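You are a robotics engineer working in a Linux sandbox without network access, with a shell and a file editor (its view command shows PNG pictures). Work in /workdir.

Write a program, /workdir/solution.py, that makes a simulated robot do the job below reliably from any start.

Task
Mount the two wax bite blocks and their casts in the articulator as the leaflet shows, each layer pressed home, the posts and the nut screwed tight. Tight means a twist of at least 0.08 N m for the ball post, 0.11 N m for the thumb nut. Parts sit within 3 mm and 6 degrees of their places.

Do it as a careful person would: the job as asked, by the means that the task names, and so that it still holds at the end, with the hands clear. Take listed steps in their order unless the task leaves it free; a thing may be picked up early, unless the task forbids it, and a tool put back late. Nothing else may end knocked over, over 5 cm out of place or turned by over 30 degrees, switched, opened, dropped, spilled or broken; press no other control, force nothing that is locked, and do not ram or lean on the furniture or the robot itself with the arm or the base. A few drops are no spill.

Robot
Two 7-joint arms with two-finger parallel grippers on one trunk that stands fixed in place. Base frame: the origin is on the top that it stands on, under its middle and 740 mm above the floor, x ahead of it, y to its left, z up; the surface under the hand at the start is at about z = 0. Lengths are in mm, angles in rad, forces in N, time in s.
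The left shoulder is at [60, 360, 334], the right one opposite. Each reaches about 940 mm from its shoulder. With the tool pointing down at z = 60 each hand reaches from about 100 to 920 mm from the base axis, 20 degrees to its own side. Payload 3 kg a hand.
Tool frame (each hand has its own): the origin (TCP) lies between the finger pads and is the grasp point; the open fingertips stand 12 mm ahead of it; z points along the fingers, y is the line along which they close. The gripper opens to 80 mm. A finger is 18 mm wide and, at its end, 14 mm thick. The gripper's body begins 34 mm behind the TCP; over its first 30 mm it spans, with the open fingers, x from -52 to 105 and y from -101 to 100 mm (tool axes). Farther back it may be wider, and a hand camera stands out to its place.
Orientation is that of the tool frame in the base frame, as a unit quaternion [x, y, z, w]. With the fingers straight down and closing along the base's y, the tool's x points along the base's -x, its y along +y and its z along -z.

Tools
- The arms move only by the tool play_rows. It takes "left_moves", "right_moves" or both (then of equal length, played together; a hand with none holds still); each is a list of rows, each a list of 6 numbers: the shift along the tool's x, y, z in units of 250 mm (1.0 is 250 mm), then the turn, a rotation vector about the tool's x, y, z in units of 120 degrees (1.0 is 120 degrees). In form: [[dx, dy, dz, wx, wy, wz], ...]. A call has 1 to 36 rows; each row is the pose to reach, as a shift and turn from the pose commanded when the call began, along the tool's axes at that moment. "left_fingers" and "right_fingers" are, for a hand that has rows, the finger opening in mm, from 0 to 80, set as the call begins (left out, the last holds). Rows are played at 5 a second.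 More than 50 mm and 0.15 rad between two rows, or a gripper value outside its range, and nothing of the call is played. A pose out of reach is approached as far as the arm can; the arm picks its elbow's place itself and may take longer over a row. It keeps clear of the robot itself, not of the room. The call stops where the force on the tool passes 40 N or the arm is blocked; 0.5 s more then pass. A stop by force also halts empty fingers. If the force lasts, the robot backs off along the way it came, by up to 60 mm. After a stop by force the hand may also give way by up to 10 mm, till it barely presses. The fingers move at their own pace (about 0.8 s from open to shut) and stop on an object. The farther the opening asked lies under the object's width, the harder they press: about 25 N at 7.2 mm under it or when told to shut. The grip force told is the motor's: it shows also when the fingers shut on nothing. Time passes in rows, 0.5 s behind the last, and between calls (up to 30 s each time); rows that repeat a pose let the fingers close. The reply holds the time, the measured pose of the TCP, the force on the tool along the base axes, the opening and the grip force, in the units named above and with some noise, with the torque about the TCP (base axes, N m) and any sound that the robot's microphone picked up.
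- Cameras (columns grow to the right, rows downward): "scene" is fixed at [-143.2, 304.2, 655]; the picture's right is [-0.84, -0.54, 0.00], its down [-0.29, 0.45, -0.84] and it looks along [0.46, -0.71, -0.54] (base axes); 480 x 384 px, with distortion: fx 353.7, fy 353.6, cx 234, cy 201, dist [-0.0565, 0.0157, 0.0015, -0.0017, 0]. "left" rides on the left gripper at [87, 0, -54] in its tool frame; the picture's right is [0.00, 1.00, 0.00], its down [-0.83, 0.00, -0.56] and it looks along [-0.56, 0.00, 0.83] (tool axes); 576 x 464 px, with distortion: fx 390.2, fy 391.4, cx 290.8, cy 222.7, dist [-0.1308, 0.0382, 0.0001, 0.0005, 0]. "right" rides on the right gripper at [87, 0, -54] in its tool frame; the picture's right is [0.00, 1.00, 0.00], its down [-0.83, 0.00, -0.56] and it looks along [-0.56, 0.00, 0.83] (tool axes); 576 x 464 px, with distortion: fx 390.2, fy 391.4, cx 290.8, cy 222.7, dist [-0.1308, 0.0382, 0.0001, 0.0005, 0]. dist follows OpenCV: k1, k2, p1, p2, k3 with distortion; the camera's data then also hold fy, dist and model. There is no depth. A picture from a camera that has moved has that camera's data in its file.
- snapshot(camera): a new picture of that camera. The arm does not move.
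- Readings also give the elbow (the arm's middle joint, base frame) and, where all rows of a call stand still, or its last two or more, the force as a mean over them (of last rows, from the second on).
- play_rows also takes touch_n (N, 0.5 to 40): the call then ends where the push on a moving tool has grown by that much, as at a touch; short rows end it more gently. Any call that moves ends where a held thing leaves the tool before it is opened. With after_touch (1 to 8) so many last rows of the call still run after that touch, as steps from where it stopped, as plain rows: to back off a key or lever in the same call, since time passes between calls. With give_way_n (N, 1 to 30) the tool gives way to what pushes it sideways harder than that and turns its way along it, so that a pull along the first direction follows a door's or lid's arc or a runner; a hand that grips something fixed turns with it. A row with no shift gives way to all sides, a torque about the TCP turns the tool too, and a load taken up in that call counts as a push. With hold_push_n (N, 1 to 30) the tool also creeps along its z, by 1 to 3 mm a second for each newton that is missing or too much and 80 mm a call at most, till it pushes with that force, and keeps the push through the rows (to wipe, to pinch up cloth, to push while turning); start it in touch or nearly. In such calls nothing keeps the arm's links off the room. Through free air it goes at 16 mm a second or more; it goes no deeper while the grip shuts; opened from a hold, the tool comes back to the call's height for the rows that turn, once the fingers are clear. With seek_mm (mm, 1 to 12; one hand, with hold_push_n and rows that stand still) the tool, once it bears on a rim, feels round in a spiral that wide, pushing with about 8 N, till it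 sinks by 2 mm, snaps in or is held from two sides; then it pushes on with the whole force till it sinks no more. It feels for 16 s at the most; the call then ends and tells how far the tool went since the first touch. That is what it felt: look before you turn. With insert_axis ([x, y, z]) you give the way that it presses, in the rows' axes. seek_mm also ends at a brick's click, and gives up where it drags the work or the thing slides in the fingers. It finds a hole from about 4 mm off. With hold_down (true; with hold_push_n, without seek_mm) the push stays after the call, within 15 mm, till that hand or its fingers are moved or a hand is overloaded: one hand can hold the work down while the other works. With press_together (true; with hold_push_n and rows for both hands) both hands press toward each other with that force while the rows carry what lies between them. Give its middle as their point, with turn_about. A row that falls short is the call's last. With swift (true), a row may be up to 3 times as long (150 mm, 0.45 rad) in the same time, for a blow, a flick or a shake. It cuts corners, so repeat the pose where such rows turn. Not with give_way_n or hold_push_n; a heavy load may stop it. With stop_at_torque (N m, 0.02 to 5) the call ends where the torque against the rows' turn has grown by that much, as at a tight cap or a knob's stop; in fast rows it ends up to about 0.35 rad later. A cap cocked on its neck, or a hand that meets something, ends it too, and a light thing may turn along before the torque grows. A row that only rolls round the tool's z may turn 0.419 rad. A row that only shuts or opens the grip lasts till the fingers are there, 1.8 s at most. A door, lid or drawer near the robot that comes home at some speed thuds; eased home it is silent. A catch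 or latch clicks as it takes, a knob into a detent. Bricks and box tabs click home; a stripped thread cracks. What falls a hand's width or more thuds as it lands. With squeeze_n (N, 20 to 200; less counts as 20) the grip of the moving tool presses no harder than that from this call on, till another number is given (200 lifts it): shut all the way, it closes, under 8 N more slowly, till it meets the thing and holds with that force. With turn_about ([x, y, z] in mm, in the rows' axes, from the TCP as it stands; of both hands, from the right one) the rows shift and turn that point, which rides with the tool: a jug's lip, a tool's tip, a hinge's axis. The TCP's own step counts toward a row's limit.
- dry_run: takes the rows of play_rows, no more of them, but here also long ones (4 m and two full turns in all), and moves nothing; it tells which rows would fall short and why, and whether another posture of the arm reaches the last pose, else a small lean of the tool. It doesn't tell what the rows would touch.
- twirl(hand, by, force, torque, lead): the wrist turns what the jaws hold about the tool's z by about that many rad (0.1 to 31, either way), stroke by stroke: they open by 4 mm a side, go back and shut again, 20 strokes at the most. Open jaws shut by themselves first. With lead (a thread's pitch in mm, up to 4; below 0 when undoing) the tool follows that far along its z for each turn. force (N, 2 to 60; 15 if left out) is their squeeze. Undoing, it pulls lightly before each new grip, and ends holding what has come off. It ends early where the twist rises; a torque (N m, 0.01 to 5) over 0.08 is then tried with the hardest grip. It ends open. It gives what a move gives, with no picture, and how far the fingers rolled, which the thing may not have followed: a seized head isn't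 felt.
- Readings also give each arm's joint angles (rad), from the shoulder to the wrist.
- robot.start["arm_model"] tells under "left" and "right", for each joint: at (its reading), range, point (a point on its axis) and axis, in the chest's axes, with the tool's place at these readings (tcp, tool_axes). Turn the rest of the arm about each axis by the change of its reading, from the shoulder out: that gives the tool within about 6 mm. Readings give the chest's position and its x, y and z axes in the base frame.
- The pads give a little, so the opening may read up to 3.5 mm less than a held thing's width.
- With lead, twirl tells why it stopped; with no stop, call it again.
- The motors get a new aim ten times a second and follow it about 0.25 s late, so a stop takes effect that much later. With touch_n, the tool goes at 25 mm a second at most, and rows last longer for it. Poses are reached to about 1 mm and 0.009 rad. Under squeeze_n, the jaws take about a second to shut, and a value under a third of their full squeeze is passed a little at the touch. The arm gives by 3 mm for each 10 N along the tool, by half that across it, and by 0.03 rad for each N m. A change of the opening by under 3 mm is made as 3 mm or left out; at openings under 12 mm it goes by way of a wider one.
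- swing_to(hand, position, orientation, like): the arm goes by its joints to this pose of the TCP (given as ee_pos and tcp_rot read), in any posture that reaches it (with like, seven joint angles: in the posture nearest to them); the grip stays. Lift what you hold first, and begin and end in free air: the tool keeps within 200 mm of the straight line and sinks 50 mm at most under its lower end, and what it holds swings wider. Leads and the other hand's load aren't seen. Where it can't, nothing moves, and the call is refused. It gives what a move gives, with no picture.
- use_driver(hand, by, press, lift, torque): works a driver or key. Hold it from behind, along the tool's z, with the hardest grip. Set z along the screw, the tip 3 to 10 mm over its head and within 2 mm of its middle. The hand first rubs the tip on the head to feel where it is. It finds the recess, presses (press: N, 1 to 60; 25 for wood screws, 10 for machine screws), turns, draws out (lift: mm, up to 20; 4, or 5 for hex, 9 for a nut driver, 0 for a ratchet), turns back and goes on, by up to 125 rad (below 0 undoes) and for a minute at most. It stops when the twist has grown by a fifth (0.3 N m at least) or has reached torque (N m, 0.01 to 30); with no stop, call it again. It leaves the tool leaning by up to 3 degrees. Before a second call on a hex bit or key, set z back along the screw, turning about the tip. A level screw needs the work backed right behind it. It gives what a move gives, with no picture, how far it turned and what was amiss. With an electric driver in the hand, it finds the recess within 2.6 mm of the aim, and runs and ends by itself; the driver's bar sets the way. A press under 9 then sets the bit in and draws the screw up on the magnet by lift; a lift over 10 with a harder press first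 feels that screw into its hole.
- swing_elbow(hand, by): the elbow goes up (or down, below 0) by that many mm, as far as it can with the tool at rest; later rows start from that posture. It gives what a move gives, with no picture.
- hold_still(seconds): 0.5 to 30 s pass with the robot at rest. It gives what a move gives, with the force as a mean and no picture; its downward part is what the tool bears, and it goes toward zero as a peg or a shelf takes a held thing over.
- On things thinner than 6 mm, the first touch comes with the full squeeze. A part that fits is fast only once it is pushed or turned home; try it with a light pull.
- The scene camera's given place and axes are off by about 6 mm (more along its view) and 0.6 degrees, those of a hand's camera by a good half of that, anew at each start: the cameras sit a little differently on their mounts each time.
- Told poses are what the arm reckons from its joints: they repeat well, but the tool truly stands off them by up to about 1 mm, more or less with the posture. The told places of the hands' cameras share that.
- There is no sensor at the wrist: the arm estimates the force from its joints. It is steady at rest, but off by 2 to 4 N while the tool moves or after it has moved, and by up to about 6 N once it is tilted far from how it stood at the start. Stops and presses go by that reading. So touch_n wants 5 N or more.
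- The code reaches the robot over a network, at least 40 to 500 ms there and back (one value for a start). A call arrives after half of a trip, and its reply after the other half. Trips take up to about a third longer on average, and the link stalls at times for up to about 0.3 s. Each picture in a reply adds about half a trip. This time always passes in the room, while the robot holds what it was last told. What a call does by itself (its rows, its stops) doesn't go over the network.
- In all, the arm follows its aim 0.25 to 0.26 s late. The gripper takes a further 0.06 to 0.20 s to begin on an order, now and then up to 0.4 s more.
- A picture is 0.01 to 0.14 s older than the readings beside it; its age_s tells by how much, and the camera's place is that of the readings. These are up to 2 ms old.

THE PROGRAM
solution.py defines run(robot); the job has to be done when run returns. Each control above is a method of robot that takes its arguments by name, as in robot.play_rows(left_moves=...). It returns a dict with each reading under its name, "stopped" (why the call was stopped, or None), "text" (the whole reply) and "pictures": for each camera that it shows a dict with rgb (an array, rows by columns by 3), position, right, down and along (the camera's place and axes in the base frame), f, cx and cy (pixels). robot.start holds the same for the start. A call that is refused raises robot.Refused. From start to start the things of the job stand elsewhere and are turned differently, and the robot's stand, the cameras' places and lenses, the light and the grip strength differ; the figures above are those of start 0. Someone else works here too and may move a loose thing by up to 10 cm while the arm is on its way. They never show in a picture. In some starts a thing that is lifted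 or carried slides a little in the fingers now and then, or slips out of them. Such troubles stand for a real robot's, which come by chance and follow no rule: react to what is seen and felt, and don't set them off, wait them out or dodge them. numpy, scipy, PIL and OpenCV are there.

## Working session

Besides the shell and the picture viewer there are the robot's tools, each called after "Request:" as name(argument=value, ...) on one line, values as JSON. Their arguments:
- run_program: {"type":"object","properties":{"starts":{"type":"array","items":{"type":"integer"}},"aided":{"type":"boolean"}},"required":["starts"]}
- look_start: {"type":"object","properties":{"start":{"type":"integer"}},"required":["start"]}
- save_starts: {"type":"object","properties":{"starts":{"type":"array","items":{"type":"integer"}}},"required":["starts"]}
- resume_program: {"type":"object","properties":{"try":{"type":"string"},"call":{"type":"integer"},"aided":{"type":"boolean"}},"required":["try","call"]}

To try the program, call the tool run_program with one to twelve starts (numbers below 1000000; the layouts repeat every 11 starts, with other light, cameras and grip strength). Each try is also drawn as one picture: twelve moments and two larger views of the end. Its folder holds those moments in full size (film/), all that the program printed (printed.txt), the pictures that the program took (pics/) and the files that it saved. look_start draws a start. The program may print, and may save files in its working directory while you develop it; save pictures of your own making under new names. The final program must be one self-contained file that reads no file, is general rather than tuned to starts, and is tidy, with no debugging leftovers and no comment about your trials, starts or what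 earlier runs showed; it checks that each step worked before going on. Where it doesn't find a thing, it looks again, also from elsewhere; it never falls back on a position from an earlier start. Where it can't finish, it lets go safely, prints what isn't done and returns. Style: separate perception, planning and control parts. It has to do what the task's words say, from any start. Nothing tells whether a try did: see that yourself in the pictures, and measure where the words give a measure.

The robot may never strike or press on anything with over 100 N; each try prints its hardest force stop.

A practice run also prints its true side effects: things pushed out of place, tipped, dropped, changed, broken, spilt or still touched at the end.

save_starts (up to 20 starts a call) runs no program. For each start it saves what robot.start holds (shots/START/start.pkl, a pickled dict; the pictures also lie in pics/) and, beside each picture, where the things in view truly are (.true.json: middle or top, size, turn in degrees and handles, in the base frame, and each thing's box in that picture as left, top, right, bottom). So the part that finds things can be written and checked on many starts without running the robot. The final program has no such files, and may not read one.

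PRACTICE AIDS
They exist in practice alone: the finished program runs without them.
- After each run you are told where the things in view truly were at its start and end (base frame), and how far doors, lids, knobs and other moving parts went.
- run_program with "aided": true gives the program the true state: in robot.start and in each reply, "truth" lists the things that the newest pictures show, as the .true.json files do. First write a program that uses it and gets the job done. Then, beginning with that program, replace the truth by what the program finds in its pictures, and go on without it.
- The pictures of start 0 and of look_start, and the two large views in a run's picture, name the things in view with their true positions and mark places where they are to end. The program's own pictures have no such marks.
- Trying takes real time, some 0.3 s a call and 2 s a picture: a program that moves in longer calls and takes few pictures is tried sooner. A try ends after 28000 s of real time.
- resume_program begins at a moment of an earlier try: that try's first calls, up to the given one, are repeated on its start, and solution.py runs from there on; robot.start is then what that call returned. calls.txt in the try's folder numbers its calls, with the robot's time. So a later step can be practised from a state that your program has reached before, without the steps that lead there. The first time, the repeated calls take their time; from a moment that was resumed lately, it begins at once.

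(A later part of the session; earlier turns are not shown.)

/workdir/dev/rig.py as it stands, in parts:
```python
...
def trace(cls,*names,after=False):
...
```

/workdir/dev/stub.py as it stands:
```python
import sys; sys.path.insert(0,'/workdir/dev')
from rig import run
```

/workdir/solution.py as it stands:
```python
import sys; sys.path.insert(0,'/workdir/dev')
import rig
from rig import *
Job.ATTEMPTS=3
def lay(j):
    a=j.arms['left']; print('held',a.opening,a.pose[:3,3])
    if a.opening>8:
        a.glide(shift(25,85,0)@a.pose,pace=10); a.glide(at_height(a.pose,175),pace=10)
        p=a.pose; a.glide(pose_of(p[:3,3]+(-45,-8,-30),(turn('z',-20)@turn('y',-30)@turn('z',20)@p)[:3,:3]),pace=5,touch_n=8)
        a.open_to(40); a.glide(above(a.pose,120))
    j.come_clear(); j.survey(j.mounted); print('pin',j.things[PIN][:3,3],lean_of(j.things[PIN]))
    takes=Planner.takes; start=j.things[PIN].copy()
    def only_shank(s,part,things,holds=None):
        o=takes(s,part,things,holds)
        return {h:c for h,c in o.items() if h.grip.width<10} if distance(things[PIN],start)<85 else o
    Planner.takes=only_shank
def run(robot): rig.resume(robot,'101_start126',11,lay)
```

```bash
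cd /workdir; cp dev/stub.py solution.py
```

```text
(no output)
```

Request:
run_program(starts=[132,136,129,130,128], aided=true)

```text
start 132: the program ran to its end; ended at 2133 s after 855 calls; force stops 2, the hardest at 55 N; side effects: none; picture: runs/114_start132/film.png
truly, at the start (base frame, mm): articulator base middle [262.0, -453.0, 12.0], turned -86.0 degrees; articulator top arm middle [475.0, -462.0, 9.0], turned 0.0 degrees; incisal pin middle [270.0, -672.0, 69.0], turned -90.0 degrees; horseshoe master cast middle [315.0, -329.0, 14.0], turned -90.0 degrees; horseshoe bite block middle [400.0, -329.0, 10.0], turned -84.0 degrees; palate bite block middle [239.0, -591.0, 10.0], turned -95.0 degrees; keyed master cast middle [336.0, -592.0, 13.0], turned -76.0 degrees; blue-topped mounting plate middle [434.0, -611.0, 19.0], turned -103.0 degrees; ball post middle [163.0, -673.0, 64.0], turned 90.0 degrees; ball post middle [218.0, -672.0, 64.0], turned 90.0 degrees; thumb nut middle [301.0, -236.0, 8.0], turned 99.0 degrees; post holder middle [218.0, -672.0, 17.0], turned -90.0 degrees; orange towel middle [251.0, -883.0, 18.0], its own corners [[272.0, -869.0, 3.0], [321.0, -985.0, 12.0], [185.0, -913.0, 6.0], [235.0, -740.0, 3.0]], 34% lying open; flask lid middle [490.0, -30.0, 6.0], turned -90.0 degrees; flasking leaflet middle [642.0, 145.0, 133.0], turned -90.0 degrees; knock-out disc middle [435.0, -170.0, 4.0], turned -90.0 degrees
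truly, at the end (base frame, mm): articulator base middle [400.0, -460.0, 12.0], turned -92.0 degrees; articulator top arm middle [404.0, -459.0, 128.0], turned -92.0 degrees; incisal pin middle [338.0, -456.0, 90.0], turned -63.0 degrees; white-topped mounting plate middle [405.0, -460.0, 26.0], turned -92.0 degrees; horseshoe master cast middle [404.0, -460.0, 47.0], turned -92.0 degrees; horseshoe bite block middle [399.0, -460.0, 64.0], turned -92.0 degrees; palate bite block middle [399.0, -460.0, 85.0], turned -92.0 degrees; keyed master cast middle [405.0, -460.0, 101.0], turned -93.0 degrees; blue-topped mounting plate middle [406.0, -460.0, 127.0], turned -93.0 degrees; ball post middle [467.0, -512.0, 71.0], turned -164.0 degrees; ball post middle [471.0, -412.0, 71.0], turned -104.0 degrees; incisal table middle [337.0, -457.0, 20.0], turned 128.0 degrees; thumb nut middle [406.0, -460.0, 144.0], turned -98.0 degrees
The articulator is assembled.
2133s 20 snaps 13 pops 0 thuds whip -0,-0,0 y0 | horc -0,-0,0 y0 | horb 0,-0,0 y0 | palb 0,-0,0 y0 | keyc -0,1,1 y-1 | blup -0,1,0 y-1 | posp -0,-0,0 | posp -0,0,0 | inct -1,-0,0 | topa -1,1,0 y0 | thun -0,1,0 | incp -2,1,0

start 136: the program ran to its end; ended at 2096 s after 850 calls; force stops 0; side effects: none; picture: runs/114_start136/film.png
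truly, at the start (base frame, mm): articulator base middle [277.0, -470.0, 12.0], turned -87.0 degrees; articulator top arm middle [458.0, -461.0, 9.0], turned 0.0 degrees; incisal pin middle [285.0, -694.0, 69.0], turned -97.0 degrees; horseshoe master cast middle [324.0, -325.0, 14.0], turned -96.0 degrees; horseshoe bite block middle [434.0, -307.0, 10.0], turned -80.0 degrees; palate bite block middle [193.0, -594.0, 10.0], turned -81.0 degrees; keyed master cast middle [312.0, -594.0, 13.0], turned -80.0 degrees; blue-topped mounting plate middle [396.0, -637.0, 19.0], turned -93.0 degrees; ball post middle [179.0, -682.0, 64.0], turned 83.0 degrees; ball post middle [233.0, -688.0, 64.0], turned 83.0 degrees; thumb nut middle [311.0, -250.0, 8.0], turned 95.0 degrees; post holder middle [233.0, -688.0, 17.0], turned -97.0 degrees; orange towel middle [251.0, -883.0, 18.0], its own corners [[272.0, -869.0, 3.0], [321.0, -985.0, 12.0], [185.0, -913.0, 6.0], [235.0, -740.0, 3.0]], 34% lying open; flask lid middle [490.0, -30.0, 6.0], turned -90.0 degrees; knock-out disc middle [435.0, -170.0, 4.0], turned -90.0 degrees; flasking leaflet middle [642.0, 145.0, 133.0], turned -90.0 degrees
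truly, at the end (base frame, mm): articulator base middle [396.0, -492.0, 12.0], turned -85.0 degrees; articulator top arm middle [399.0, -493.0, 128.0], turned -85.0 degrees; incisal pin middle [334.0, -499.0, 90.0], turned -65.0 degrees; white-topped mounting plate middle [401.0, -492.0, 26.0], turned -85.0 degrees; horseshoe master cast middle [400.0, -492.0, 47.0], turned -85.0 degrees; horseshoe bite block middle [395.0, -492.0, 64.0], turned -88.0 degrees; palate bite block middle [395.0, -492.0, 85.0], turned -89.0 degrees; keyed master cast middle [401.0, -492.0, 100.0], turned -86.0 degrees; blue-topped mounting plate middle [401.0, -492.0, 127.0], turned -86.0 degrees; ball post middle [469.0, -536.0, 71.0], turned -168.0 degrees; ball post middle [461.0, -437.0, 71.0], turned -104.0 degrees; incisal table middle [333.0, -497.0, 20.0], turned 18.0 degrees; thumb nut middle [401.0, -492.0, 144.0], turned -176.0 degrees
The articulator is assembled.
2096s 11 snaps 4 pops 0 thuds whip 0,-0,0 y0 | horc 0,-0,0 y0 | horb -0,-0,0 y-3 | palb -0,-0,0 y-4 | keyc 0,1,-0 y-1 | blup 0,-0,-0 y-1 | posp 0,-0,0 | posp 1,1,0 | inct -1,-0,0 | topa 1,0,-0 y0 | thun 0,-0,-0 | incp 2,1,0

start 129: the program ran to its end; ended at 1923 s after 787 calls; force stops 0; side effects: none; picture: runs/114_start129/film.png
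truly, at the start (base frame, mm): articulator base middle [277.0, -462.0, 12.0], turned -96.0 degrees; articulator top arm middle [465.0, -457.0, 9.0], turned 2.0 degrees; incisal pin middle [405.0, -675.0, 69.0], turned -78.0 degrees; white-topped mounting plate middle [200.0, -319.0, 13.0], turned -84.0 degrees; horseshoe master cast middle [330.0, -335.0, 14.0], turned -89.0 degrees; horseshoe bite block middle [462.0, -306.0, 10.0], turned -108.0 degrees; palate bite block middle [184.0, -604.0, 10.0], turned -113.0 degrees; keyed master cast middle [324.0, -592.0, 13.0], turned -90.0 degrees; blue-topped mounting plate middle [420.0, -595.0, 19.0], turned -94.0 degrees; ball post middle [301.0, -697.0, 64.0], turned 102.0 degrees; ball post middle [354.0, -685.0, 64.0], turned 102.0 degrees; incisal table middle [167.0, -223.0, 7.0], turned 79.0 degrees; thumb nut middle [315.0, -249.0, 8.0], turned 79.0 degrees; flask lid middle [490.0, -30.0, 6.0], turned -90.0 degrees; knock-out disc middle [435.0, -170.0, 4.0], turned -90.0 degrees; flask ring middle [372.0, -45.0, 23.0], turned -93.0 degrees
truly, at the end (base frame, mm): articulator base middle [393.0, -474.0, 12.0], turned -89.0 degrees; articulator top arm middle [396.0, -475.0, 128.0], turned -88.0 degrees; incisal pin middle [330.0, -477.0, 90.0], turned -59.0 degrees; white-topped mounting plate middle [398.0, -474.0, 26.0], turned -88.0 degrees; horseshoe master cast middle [397.0, -474.0, 47.0], turned -89.0 degrees; horseshoe bite block middle [392.0, -474.0, 64.0], turned -92.0 degrees; palate bite block middle [392.0, -474.0, 85.0], turned -90.0 degrees; keyed master cast middle [397.0, -474.0, 101.0], turned -91.0 degrees; blue-topped mounting plate middle [398.0, -474.0, 127.0], turned -90.0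 degrees; ball post middle [461.0, -423.0, 71.0], turned 169.0 degrees; ball post middle [463.0, -523.0, 71.0], turned -117.0 degrees; incisal table middle [330.0, -475.0, 20.0], turned 102.0 degrees; thumb nut middle [398.0, -474.0, 144.0], turned 79.0 degrees
Trying again: the top arm is not where it was.
The articulator is assembled.
1923s 15 snaps 8 pops 0 thuds whip 0,-0,-0 y1 | horc 0,-0,-0 y0 | horb -0,-0,-0 y-3 | palb -0,-0,-0 y-1 | keyc 0,-0,1 y-2 | blup 0,-0,0 y-1 | posp 0,0,-0 | posp 0,-0,-0 | inct -0,-0,-0 | topa 1,0,0 y1 | thun 0,-0,0 | incp 2,-0,-0

start 130: the program ran to its end; ended at 1934 s after 837 calls; force stops 3, the hardest at 50 N; side effects: none; picture: runs/114_start130/film.png
truly, at the start (base frame, mm): articulator base middle [288.0, -158.0, 12.0], turned -96.0 degrees; articulator top arm middle [461.0, -161.0, 9.0], turned -1.0 degrees; incisal pin middle [394.0, -392.0, 69.0], turned -94.0 degrees; white-topped mounting plate middle [165.0, -31.0, 13.0], turned -88.0 degrees; horseshoe master cast middle [326.0, -19.0, 14.0], turned -93.0 degrees; horseshoe bite block middle [441.0, 6.0, 10.0], turned -59.0 degrees; palate bite block middle [143.0, -226.0, 10.0], turned -85.0 degrees; keyed master cast middle [333.0, -304.0, 13.0], turned -98.0 degrees; blue-topped mounting plate middle [455.0, -296.0, 19.0], turned -99.0 degrees; ball post middle [288.0, -384.0, 64.0], turned 86.0 degrees; ball post middle [343.0, -388.0, 64.0], turned 86.0 degrees; incisal table middle [242.0, 55.0, 7.0], turned 76.0 degrees; thumb nut middle [306.0, 60.0, 8.0], turned 82.0 degrees; bite leaflet middle [646.0, -118.0, 133.0], turned -90.0 degrees; post holder middle [343.0, -388.0, 17.0], turned -94.0 degrees; orange towel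 middle [251.0, -583.0, 18.0], its own corners [[272.0, -569.0, 3.0], [321.0, -685.0, 12.0], [185.0, -613.0, 6.0], [235.0, -440.0, 3.0]], 34% lying open
truly, at the end (base frame, mm): articulator base middle [288.0, -156.0, 12.0], turned -96.0 degrees; articulator top arm middle [291.0, -156.0, 128.0], turned -96.0 degrees; incisal pin middle [225.0, -150.0, 90.0], turned 85.0 degrees; white-topped mounting plate middle [293.0, -157.0, 26.0], turned -96.0 degrees; horseshoe master cast middle [292.0, -156.0, 47.0], turned -96.0 degrees; horseshoe bite block middle [286.0, -156.0, 64.0], turned -95.0 degrees; palate bite block middle [287.0, -156.0, 85.0], turned -94.0 degrees; keyed master cast middle [292.0, -157.0, 101.0], turned -96.0 degrees; blue-topped mounting plate middle [293.0, -157.0, 127.0], turned -96.0 degrees; ball post middle [362.0, -113.0, 71.0], turned -8.0 degrees; ball post middle [351.0, -213.0, 71.0], turned -129.0 degrees; incisal table middle [225.0, -150.0, 20.0], turned -21.0 degrees; thumb nut middle [293.0, -157.0, 144.0], turned -93.0 degrees
The articulator is assembled.
1934s 20 snaps 13 pops 0 thuds whip 0,0,0 y0 | horc -0,-0,0 y0 | horb 0,-1,0 y1 | palb 0,-0,0 y2 | keyc 1,0,1 y0 | blup 0,0,0 y0 | posp 0,-0,0 | posp -0,0,0 | inct 1,-0,0 | topa -0,0,0 y0 | thun 0,0,0 | incp 1,-0,0

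start 128: the program ran to its end; ended at 3797 s after 1679 calls; force stops 17, the hardest at 70 N; side effects: none; picture: runs/114_start128/film.png
truly, at the start (base frame, mm): articulator base middle [272.0, -153.0, 12.0], turned -88.0 degrees; articulator top arm middle [475.0, -162.0, 9.0], turned 0.0 degrees; incisal pin middle [344.0, -370.0, 69.0], turned -87.0 degrees; white-topped mounting plate middle [178.0, -25.0, 13.0], turned -72.0 degrees; horseshoe master cast middle [329.0, -7.0, 14.0], turned -96.0 degrees; horseshoe bite block middle [417.0, -26.0, 10.0], turned -107.0 degrees; palate bite block middle [127.0, -206.0, 10.0], turned -66.0 degrees; keyed master cast middle [334.0, -283.0, 13.0], turned -86.0 degrees; blue-topped mounting plate middle [424.0, -332.0, 19.0], turned -103.0 degrees; ball post middle [237.0, -375.0, 64.0], turned 93.0 degrees; ball post middle [292.0, -372.0, 64.0], turned 93.0 degrees; incisal table middle [175.0, 51.0, 7.0], turned 79.0 degrees; thumb nut middle [418.0, 82.0, 8.0], turned 111.0 degrees; bite leaflet middle [647.0, -173.0, 133.0], turned -90.0 degrees; post holder middle [292.0, -372.0, 17.0], turned -87.0 degrees; orange towel middle [251.0, -583.0, 18.0], its own corners [[272.0, -569.0, 3.0], [321.0, -685.0, 12.0], [185.0, -613.0, 6.0], [235.0, -440.0, 3.0]], 34% lying open
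truly, at the end (base frame, mm): articulator base middle [273.0, -152.0, 12.0], turned -89.0 degrees; articulator top arm middle [276.0, -152.0, 128.0], turned -88.0 degrees; incisal pin middle [211.0, -154.0, 90.0], turned 132.0 degrees; white-topped mounting plate middle [278.0, -152.0, 26.0], turned -88.0 degrees; horseshoe master cast middle [277.0, -152.0, 47.0], turned -88.0 degrees; horseshoe bite block middle [272.0, -153.0, 64.0], turned -86.0 degrees; palate bite block middle [272.0, -152.0, 85.0], turned -90.0 degrees; keyed master cast middle [277.0, -152.0, 101.0], turned -89.0 degrees; blue-topped mounting plate middle [278.0, -152.0, 127.0], turned -89.0 degrees; ball post middle [343.0, -200.0, 71.0], turned 71.0 degrees; ball post middle [341.0, -101.0, 71.0], turned -99.0 degrees; incisal table middle [210.0, -154.0, 20.0], turned -19.0 degrees; thumb nut middle [278.0, -152.0, 144.0], turned -3.0 degrees
Trying again: the horseshoe cast is not where it was.
The articulator is assembled.
3797s 76 snaps 69 pops 0 thuds whip 0,-0,-0 y1 | horc 0,-0,-0 y1 | horb 1,-0,-0 y3 | palb -0,-0,-0 y-1 | keyc 0,-0,1 y0 | blup 0,-0,0 y0 | posp -1,0,-0 | posp 0,-0,-0 | inct 1,-0,-0 | topa 0,0,0 y1 | thun 0,-0,0 | incp 1,1,-0
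```

```bash
cd /workdir; cat > /tmp/tw2.py <<'E'
import sys,re
for s in sys.argv[1:]:
    print('---',s); last=None; ev=[]
    for l in open(f'/workdir/runs/114_start{s}/trace.txt'):
        m=re.match(r'\[(\d+) \d+s\] (.*)',l)
        if not m: continue
        n,t=m.groups()
        if t.startswith('====='): ev.append('='+t[6:14])
        elif re.match('tighten|press_home|straighten',t): ev.append(t[:5].upper())
        if 'heard' in t: ev.append(''.join(x[0] for x in re.findall('snap|pop',t)))
        if 'stopped' in t and 'passed' in t: ev.append('!')
        if 'TRUE' in t:
            y=[re.search(k+r' \S+ y(-?\d+)',t) for k in('horb','palb','keyc','blup')]
            y=[int(x[1]) if x else None for x in y]
            if y!=last and int(n)>230: print(n,' '.join(ev)[-110:],y); ev=[]; last=y
    print('end',' '.join(ev)[-110:])
E
python3 /tmp/tw2.py 136 129 128 | cut -c1-150 | head -120
```

```text
--- 136
240 =white-to s PRESS =horsesho s PRESS =horsesho s PRESS =palate b s PRESS =keyed ca PRESS s =blue-top [0, 0, 2, 2]
342 PRESS s STRAI =first ba TIGHT [-1, -1, 1, 1]
371 =second b [-1, -1, 1, 2]
709 TIGHT =incisal  s PRESS =top arm =thumb nu TIGHT p s p [-5, -6, -3, -3]
724 STRAI [-3, -4, -1, -1]
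736 TIGHT [-5, -5, -3, -3]
751 STRAI [-3, -3, -1, 0]
763 TIGHT [-3, -3, -1, -1]
831 PRESS p s s =incisal  p [-3, -4, -1, -1]
end PRESS s
--- 129
249 =white-to s PRESS =horsesho s PRESS =horsesho s PRESS =palate b s PRESS =keyed ca PRESS s =blue-top [-1, 1, 1, 1]
375 PRESS s STRAI =first ba TIGHT =second b [-2, 0, 0, 0]
457 TIGHT [-1, 1, 1, 1]
657 =incisal  s PRESS =top arm =top arm =thumb nu TIGHT p s p s p s p [-4, -2, -2, -2]
672 STRAI [-3, -1, -2, -1]
708 TIGHT ps s p PRESS p [-3, -2, -2, -2]
728 s ps [-3, -1, -2, -1]
end s =incisal 
--- 128
241 =white-to s PRESS =horsesho =horsesho s PRESS =horsesho s PRESS =palate b s PRESS =keyed ca PRESS s =blue-top [-1, 0, 0, 0]
406 PRESS s STRAI =first ba TIGHT =second b TIGHT [-2, -1, 0, 0]
441 =incisal  s [-1, 0, 1, 1]
578 PRESS =top arm =thumb nu TIGHT p s p s pp s sp [-3, -3, -3, -3]
593 STRAI [-3, 0, 0, 0]
605 TIGHT [-3, -1, -1, -1]
620 STRAI [-3, 0, 0, 0]
632 TIGHT [-3, -1, -1, -1]
647 STRAI [-3, 0, 0, 0]
668 TIGHT [-3, -3, -3, -3]
690 PRESS p pp ! sss [-3, -3, -2, -2]
712 pp ! ss [-2, -2, -2, -2]
778 pp ! ss pp ! ss pp ! ss [-1, -2, -2, -2]
796 STRAI TIGHT [-1, -1, -1, -1]
888 PRESS ps pp ! ss pp ! ss pp ss [-2, -2, -1, -1]
927 pp ss STRAI TIGHT [-2, -1, -1, -1]
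1019 PRESS pp ! ss ps pp ss [-1, -1, -1, -1]
1122 pp ! ss STRAI TIGHT PRESS pps ss =incisal  p [-2, -2, -1, -1]
1147 PRESS ps p p ! ss [-1, -1, -1, -1]
1229 ps ps ps ps ps pp ss pp ! ss [-1, -1, 0, 0]
1247 STRAI TIGHT [-1, 0, 0, 0]
1293 PRESS ps pp sss [0, 0, 0, 0]
1311 p STRAI TIGHT [0, 1, 0, 0]
1318  [0, -1, -1, -1]
1339 PRESS [0, 0, -1, -1]
1382 pp ! ss [0, 0, 0, 0]
1427 pp s s pp ! ss [2, -1, 0, 0]
1444 STRAI TIGHT [2, 0, 0, 0]
1451  [2, -1, 0, 0]
1493 PRESS pp ! ss [3, 0, 0, 0]
1580 pp ! ss ps pp ! ss STRAI TIGHT [3, -1, -1, -1]
1622 PRESS pp ! ss [2, -1, 0, 0]
1662 p s pps [3, -1, 0, 0]
end ss
```

```bash
cd /workdir; cp solution.py /tmp/solution_devstub.py; cp /tmp/solution_110.py solution.py; cmp solution.py runs/110_start132/solution.py && echo same; wc solution.py; python3 -c "import ast;ast.parse(open('solution.py').read());print('ok')"; grep -n "open(\|pickle\|truth\|imwrite\|np.load\|np.save" solution.py | head; diff -r /tmp/src_110 src | head -60
```

```text
same
  2192  13004 110163 solution.py
ok
diff -r /tmp/src_110/25_parts.py src/25_parts.py
115a116
> SWEEP_GAP = 5.0
129c130
<     reach = 2 * part.mesh.points[:, 0].max() + 4
---
>     reach = SWEEP_GAP + (12 if part is PIN else 18)
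diff -r /tmp/src_110/60_job.py src/60_job.py
220a221
>         goal = at_height(move.goal, self.things[move.part][2, 3]) @ move.put.pose
224c225
<         goal = at_height(move.goal, self.things[move.part][2, 3]) @ move.put.pose
---
>             goal = shift(*SWEEP_GAP * unit((goal - tool)[:2, 3])) @ goal
```

```bash
cd /workdir; grep -n -i "#.*\(start [0-9]\|trial\|earlier run\|run [0-9]\|debug\|TODO\|practice\)" solution.py | head; grep -n "print(" solution.py; sed -n 1,80p solution.py
```

```text
1963:            print("The articulator is assembled." if self.home(NUT) else "Not done: a layer was not heard to snap home.")
1966:            print(f"Stopped: {setback}. Not done: {undone or 'pressing the layers home at the end'}.")
1980:                print(f"Trying again: {setback}.")
"""Mounts two wax bite blocks and their casts in a dental articulator, in the order of the leaflet.

Perception finds the parts in pictures from above and measures them by fitting their shapes to the edges in the hand
cameras' pictures. Planning picks the hand, grip and route that have room. Control lowers each part by feel, listens
for the push fits to snap home, screws the posts and the nut up to a torque, and looks at the result of each step.
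"""
import contextlib
import functools
import itertools
import re
from dataclasses import dataclass, replace

import cv2
import numpy as np
from scipy.interpolate import CubicSpline
from scipy.ndimage import gaussian_filter1d, maximum_filter1d
from scipy.spatial.distance import cdist
from scipy.spatial.transform import Rotation


# ----------------------------------------------------------------------------------------------
# Geometry. Poses are 4 x 4 matrices, lengths are in mm, angles in degrees unless said otherwise.
# ----------------------------------------------------------------------------------------------

def pose_of(position=(0, 0, 0), rotation=None):
    pose = np.eye(4)
    pose[:3, 3] = position
    if rotation is not None:
        pose[:3, :3] = rotation
    return pose


def shift(x=0.0, y=0.0, z=0.0):
    return pose_of((x, y, z))


NOWHERE = shift(1e4)


def polar(reach, yaw):
    return reach * np.cos(np.radians(yaw)), reach * np.sin(np.radians(yaw))


def spin(vector):
    """Rotation matrix of a rotation vector in rad."""
    return cv2.Rodrigues(np.asarray(vector, float))[0]


def spin_of(rotation):
    return Rotation.from_matrix(rotation[:3, :3]).as_rotvec()


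def turn(axis, degrees):
    return pose_of(rotation=spin(np.eye(3)["xyz".index(axis)] * np.radians(degrees)))


def inverse(pose):
    return pose_of(-pose[:3, :3].T @ pose[:3, 3], pose[:3, :3].T)


def rigid(pose):
    """The pose without the rounding errors that products of matrices gather."""
    return pose_of(pose[:3, 3], spin(spin_of(pose)))


def apply(pose, points):
    return np.asarray(points, float) @ pose[:3, :3].T + pose[:3, 3]


def yaw_of(pose):
    return np.degrees(np.arctan2(pose[1, 0] - pose[0, 1], pose[0, 0] + pose[1, 1]))


def lean_of(pose):
    return np.degrees(np.arccos(np.clip(pose[2, 2], -1, 1)))


def level(pose):
    return pose_of(pose[:3, 3]) @ turn("z", yaw_of(pose))
```

```bash
cd /workdir; for d in runs/110_start*; do echo "== $d"; cmp $d/solution.py solution.py; cat $d/printed.txt | tail -8; done; ls runs/110_start132; ls runs | tail -12
```

```text
== runs/110_start127
The articulator is assembled.
== runs/110_start128
The articulator is assembled.
== runs/110_start129
Trying again: the top arm is not where it was.
The articulator is assembled.
== runs/110_start130
Trying again: the top arm was held back as it was lifted.
The articulator is assembled.
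== runs/110_start131
Trying again: the blue-topped plate is not where it was.
The articulator is assembled.
== runs/110_start132
The articulator is assembled.
== runs/110_start133
The articulator is assembled.
== runs/110_start134
The articulator is assembled.
== runs/110_start135
The articulator is assembled.
== runs/110_start136
Trying again: the blue-topped plate is not where it was.
The articulator is assembled.
calls.txt
film
film.png
pics
printed.txt
solution.py
110_start133
110_start134
110_start135
110_start136
111_start126
112_start126
113_start126
114_start128
114_start129
114_start130
114_start132
114_start136
```

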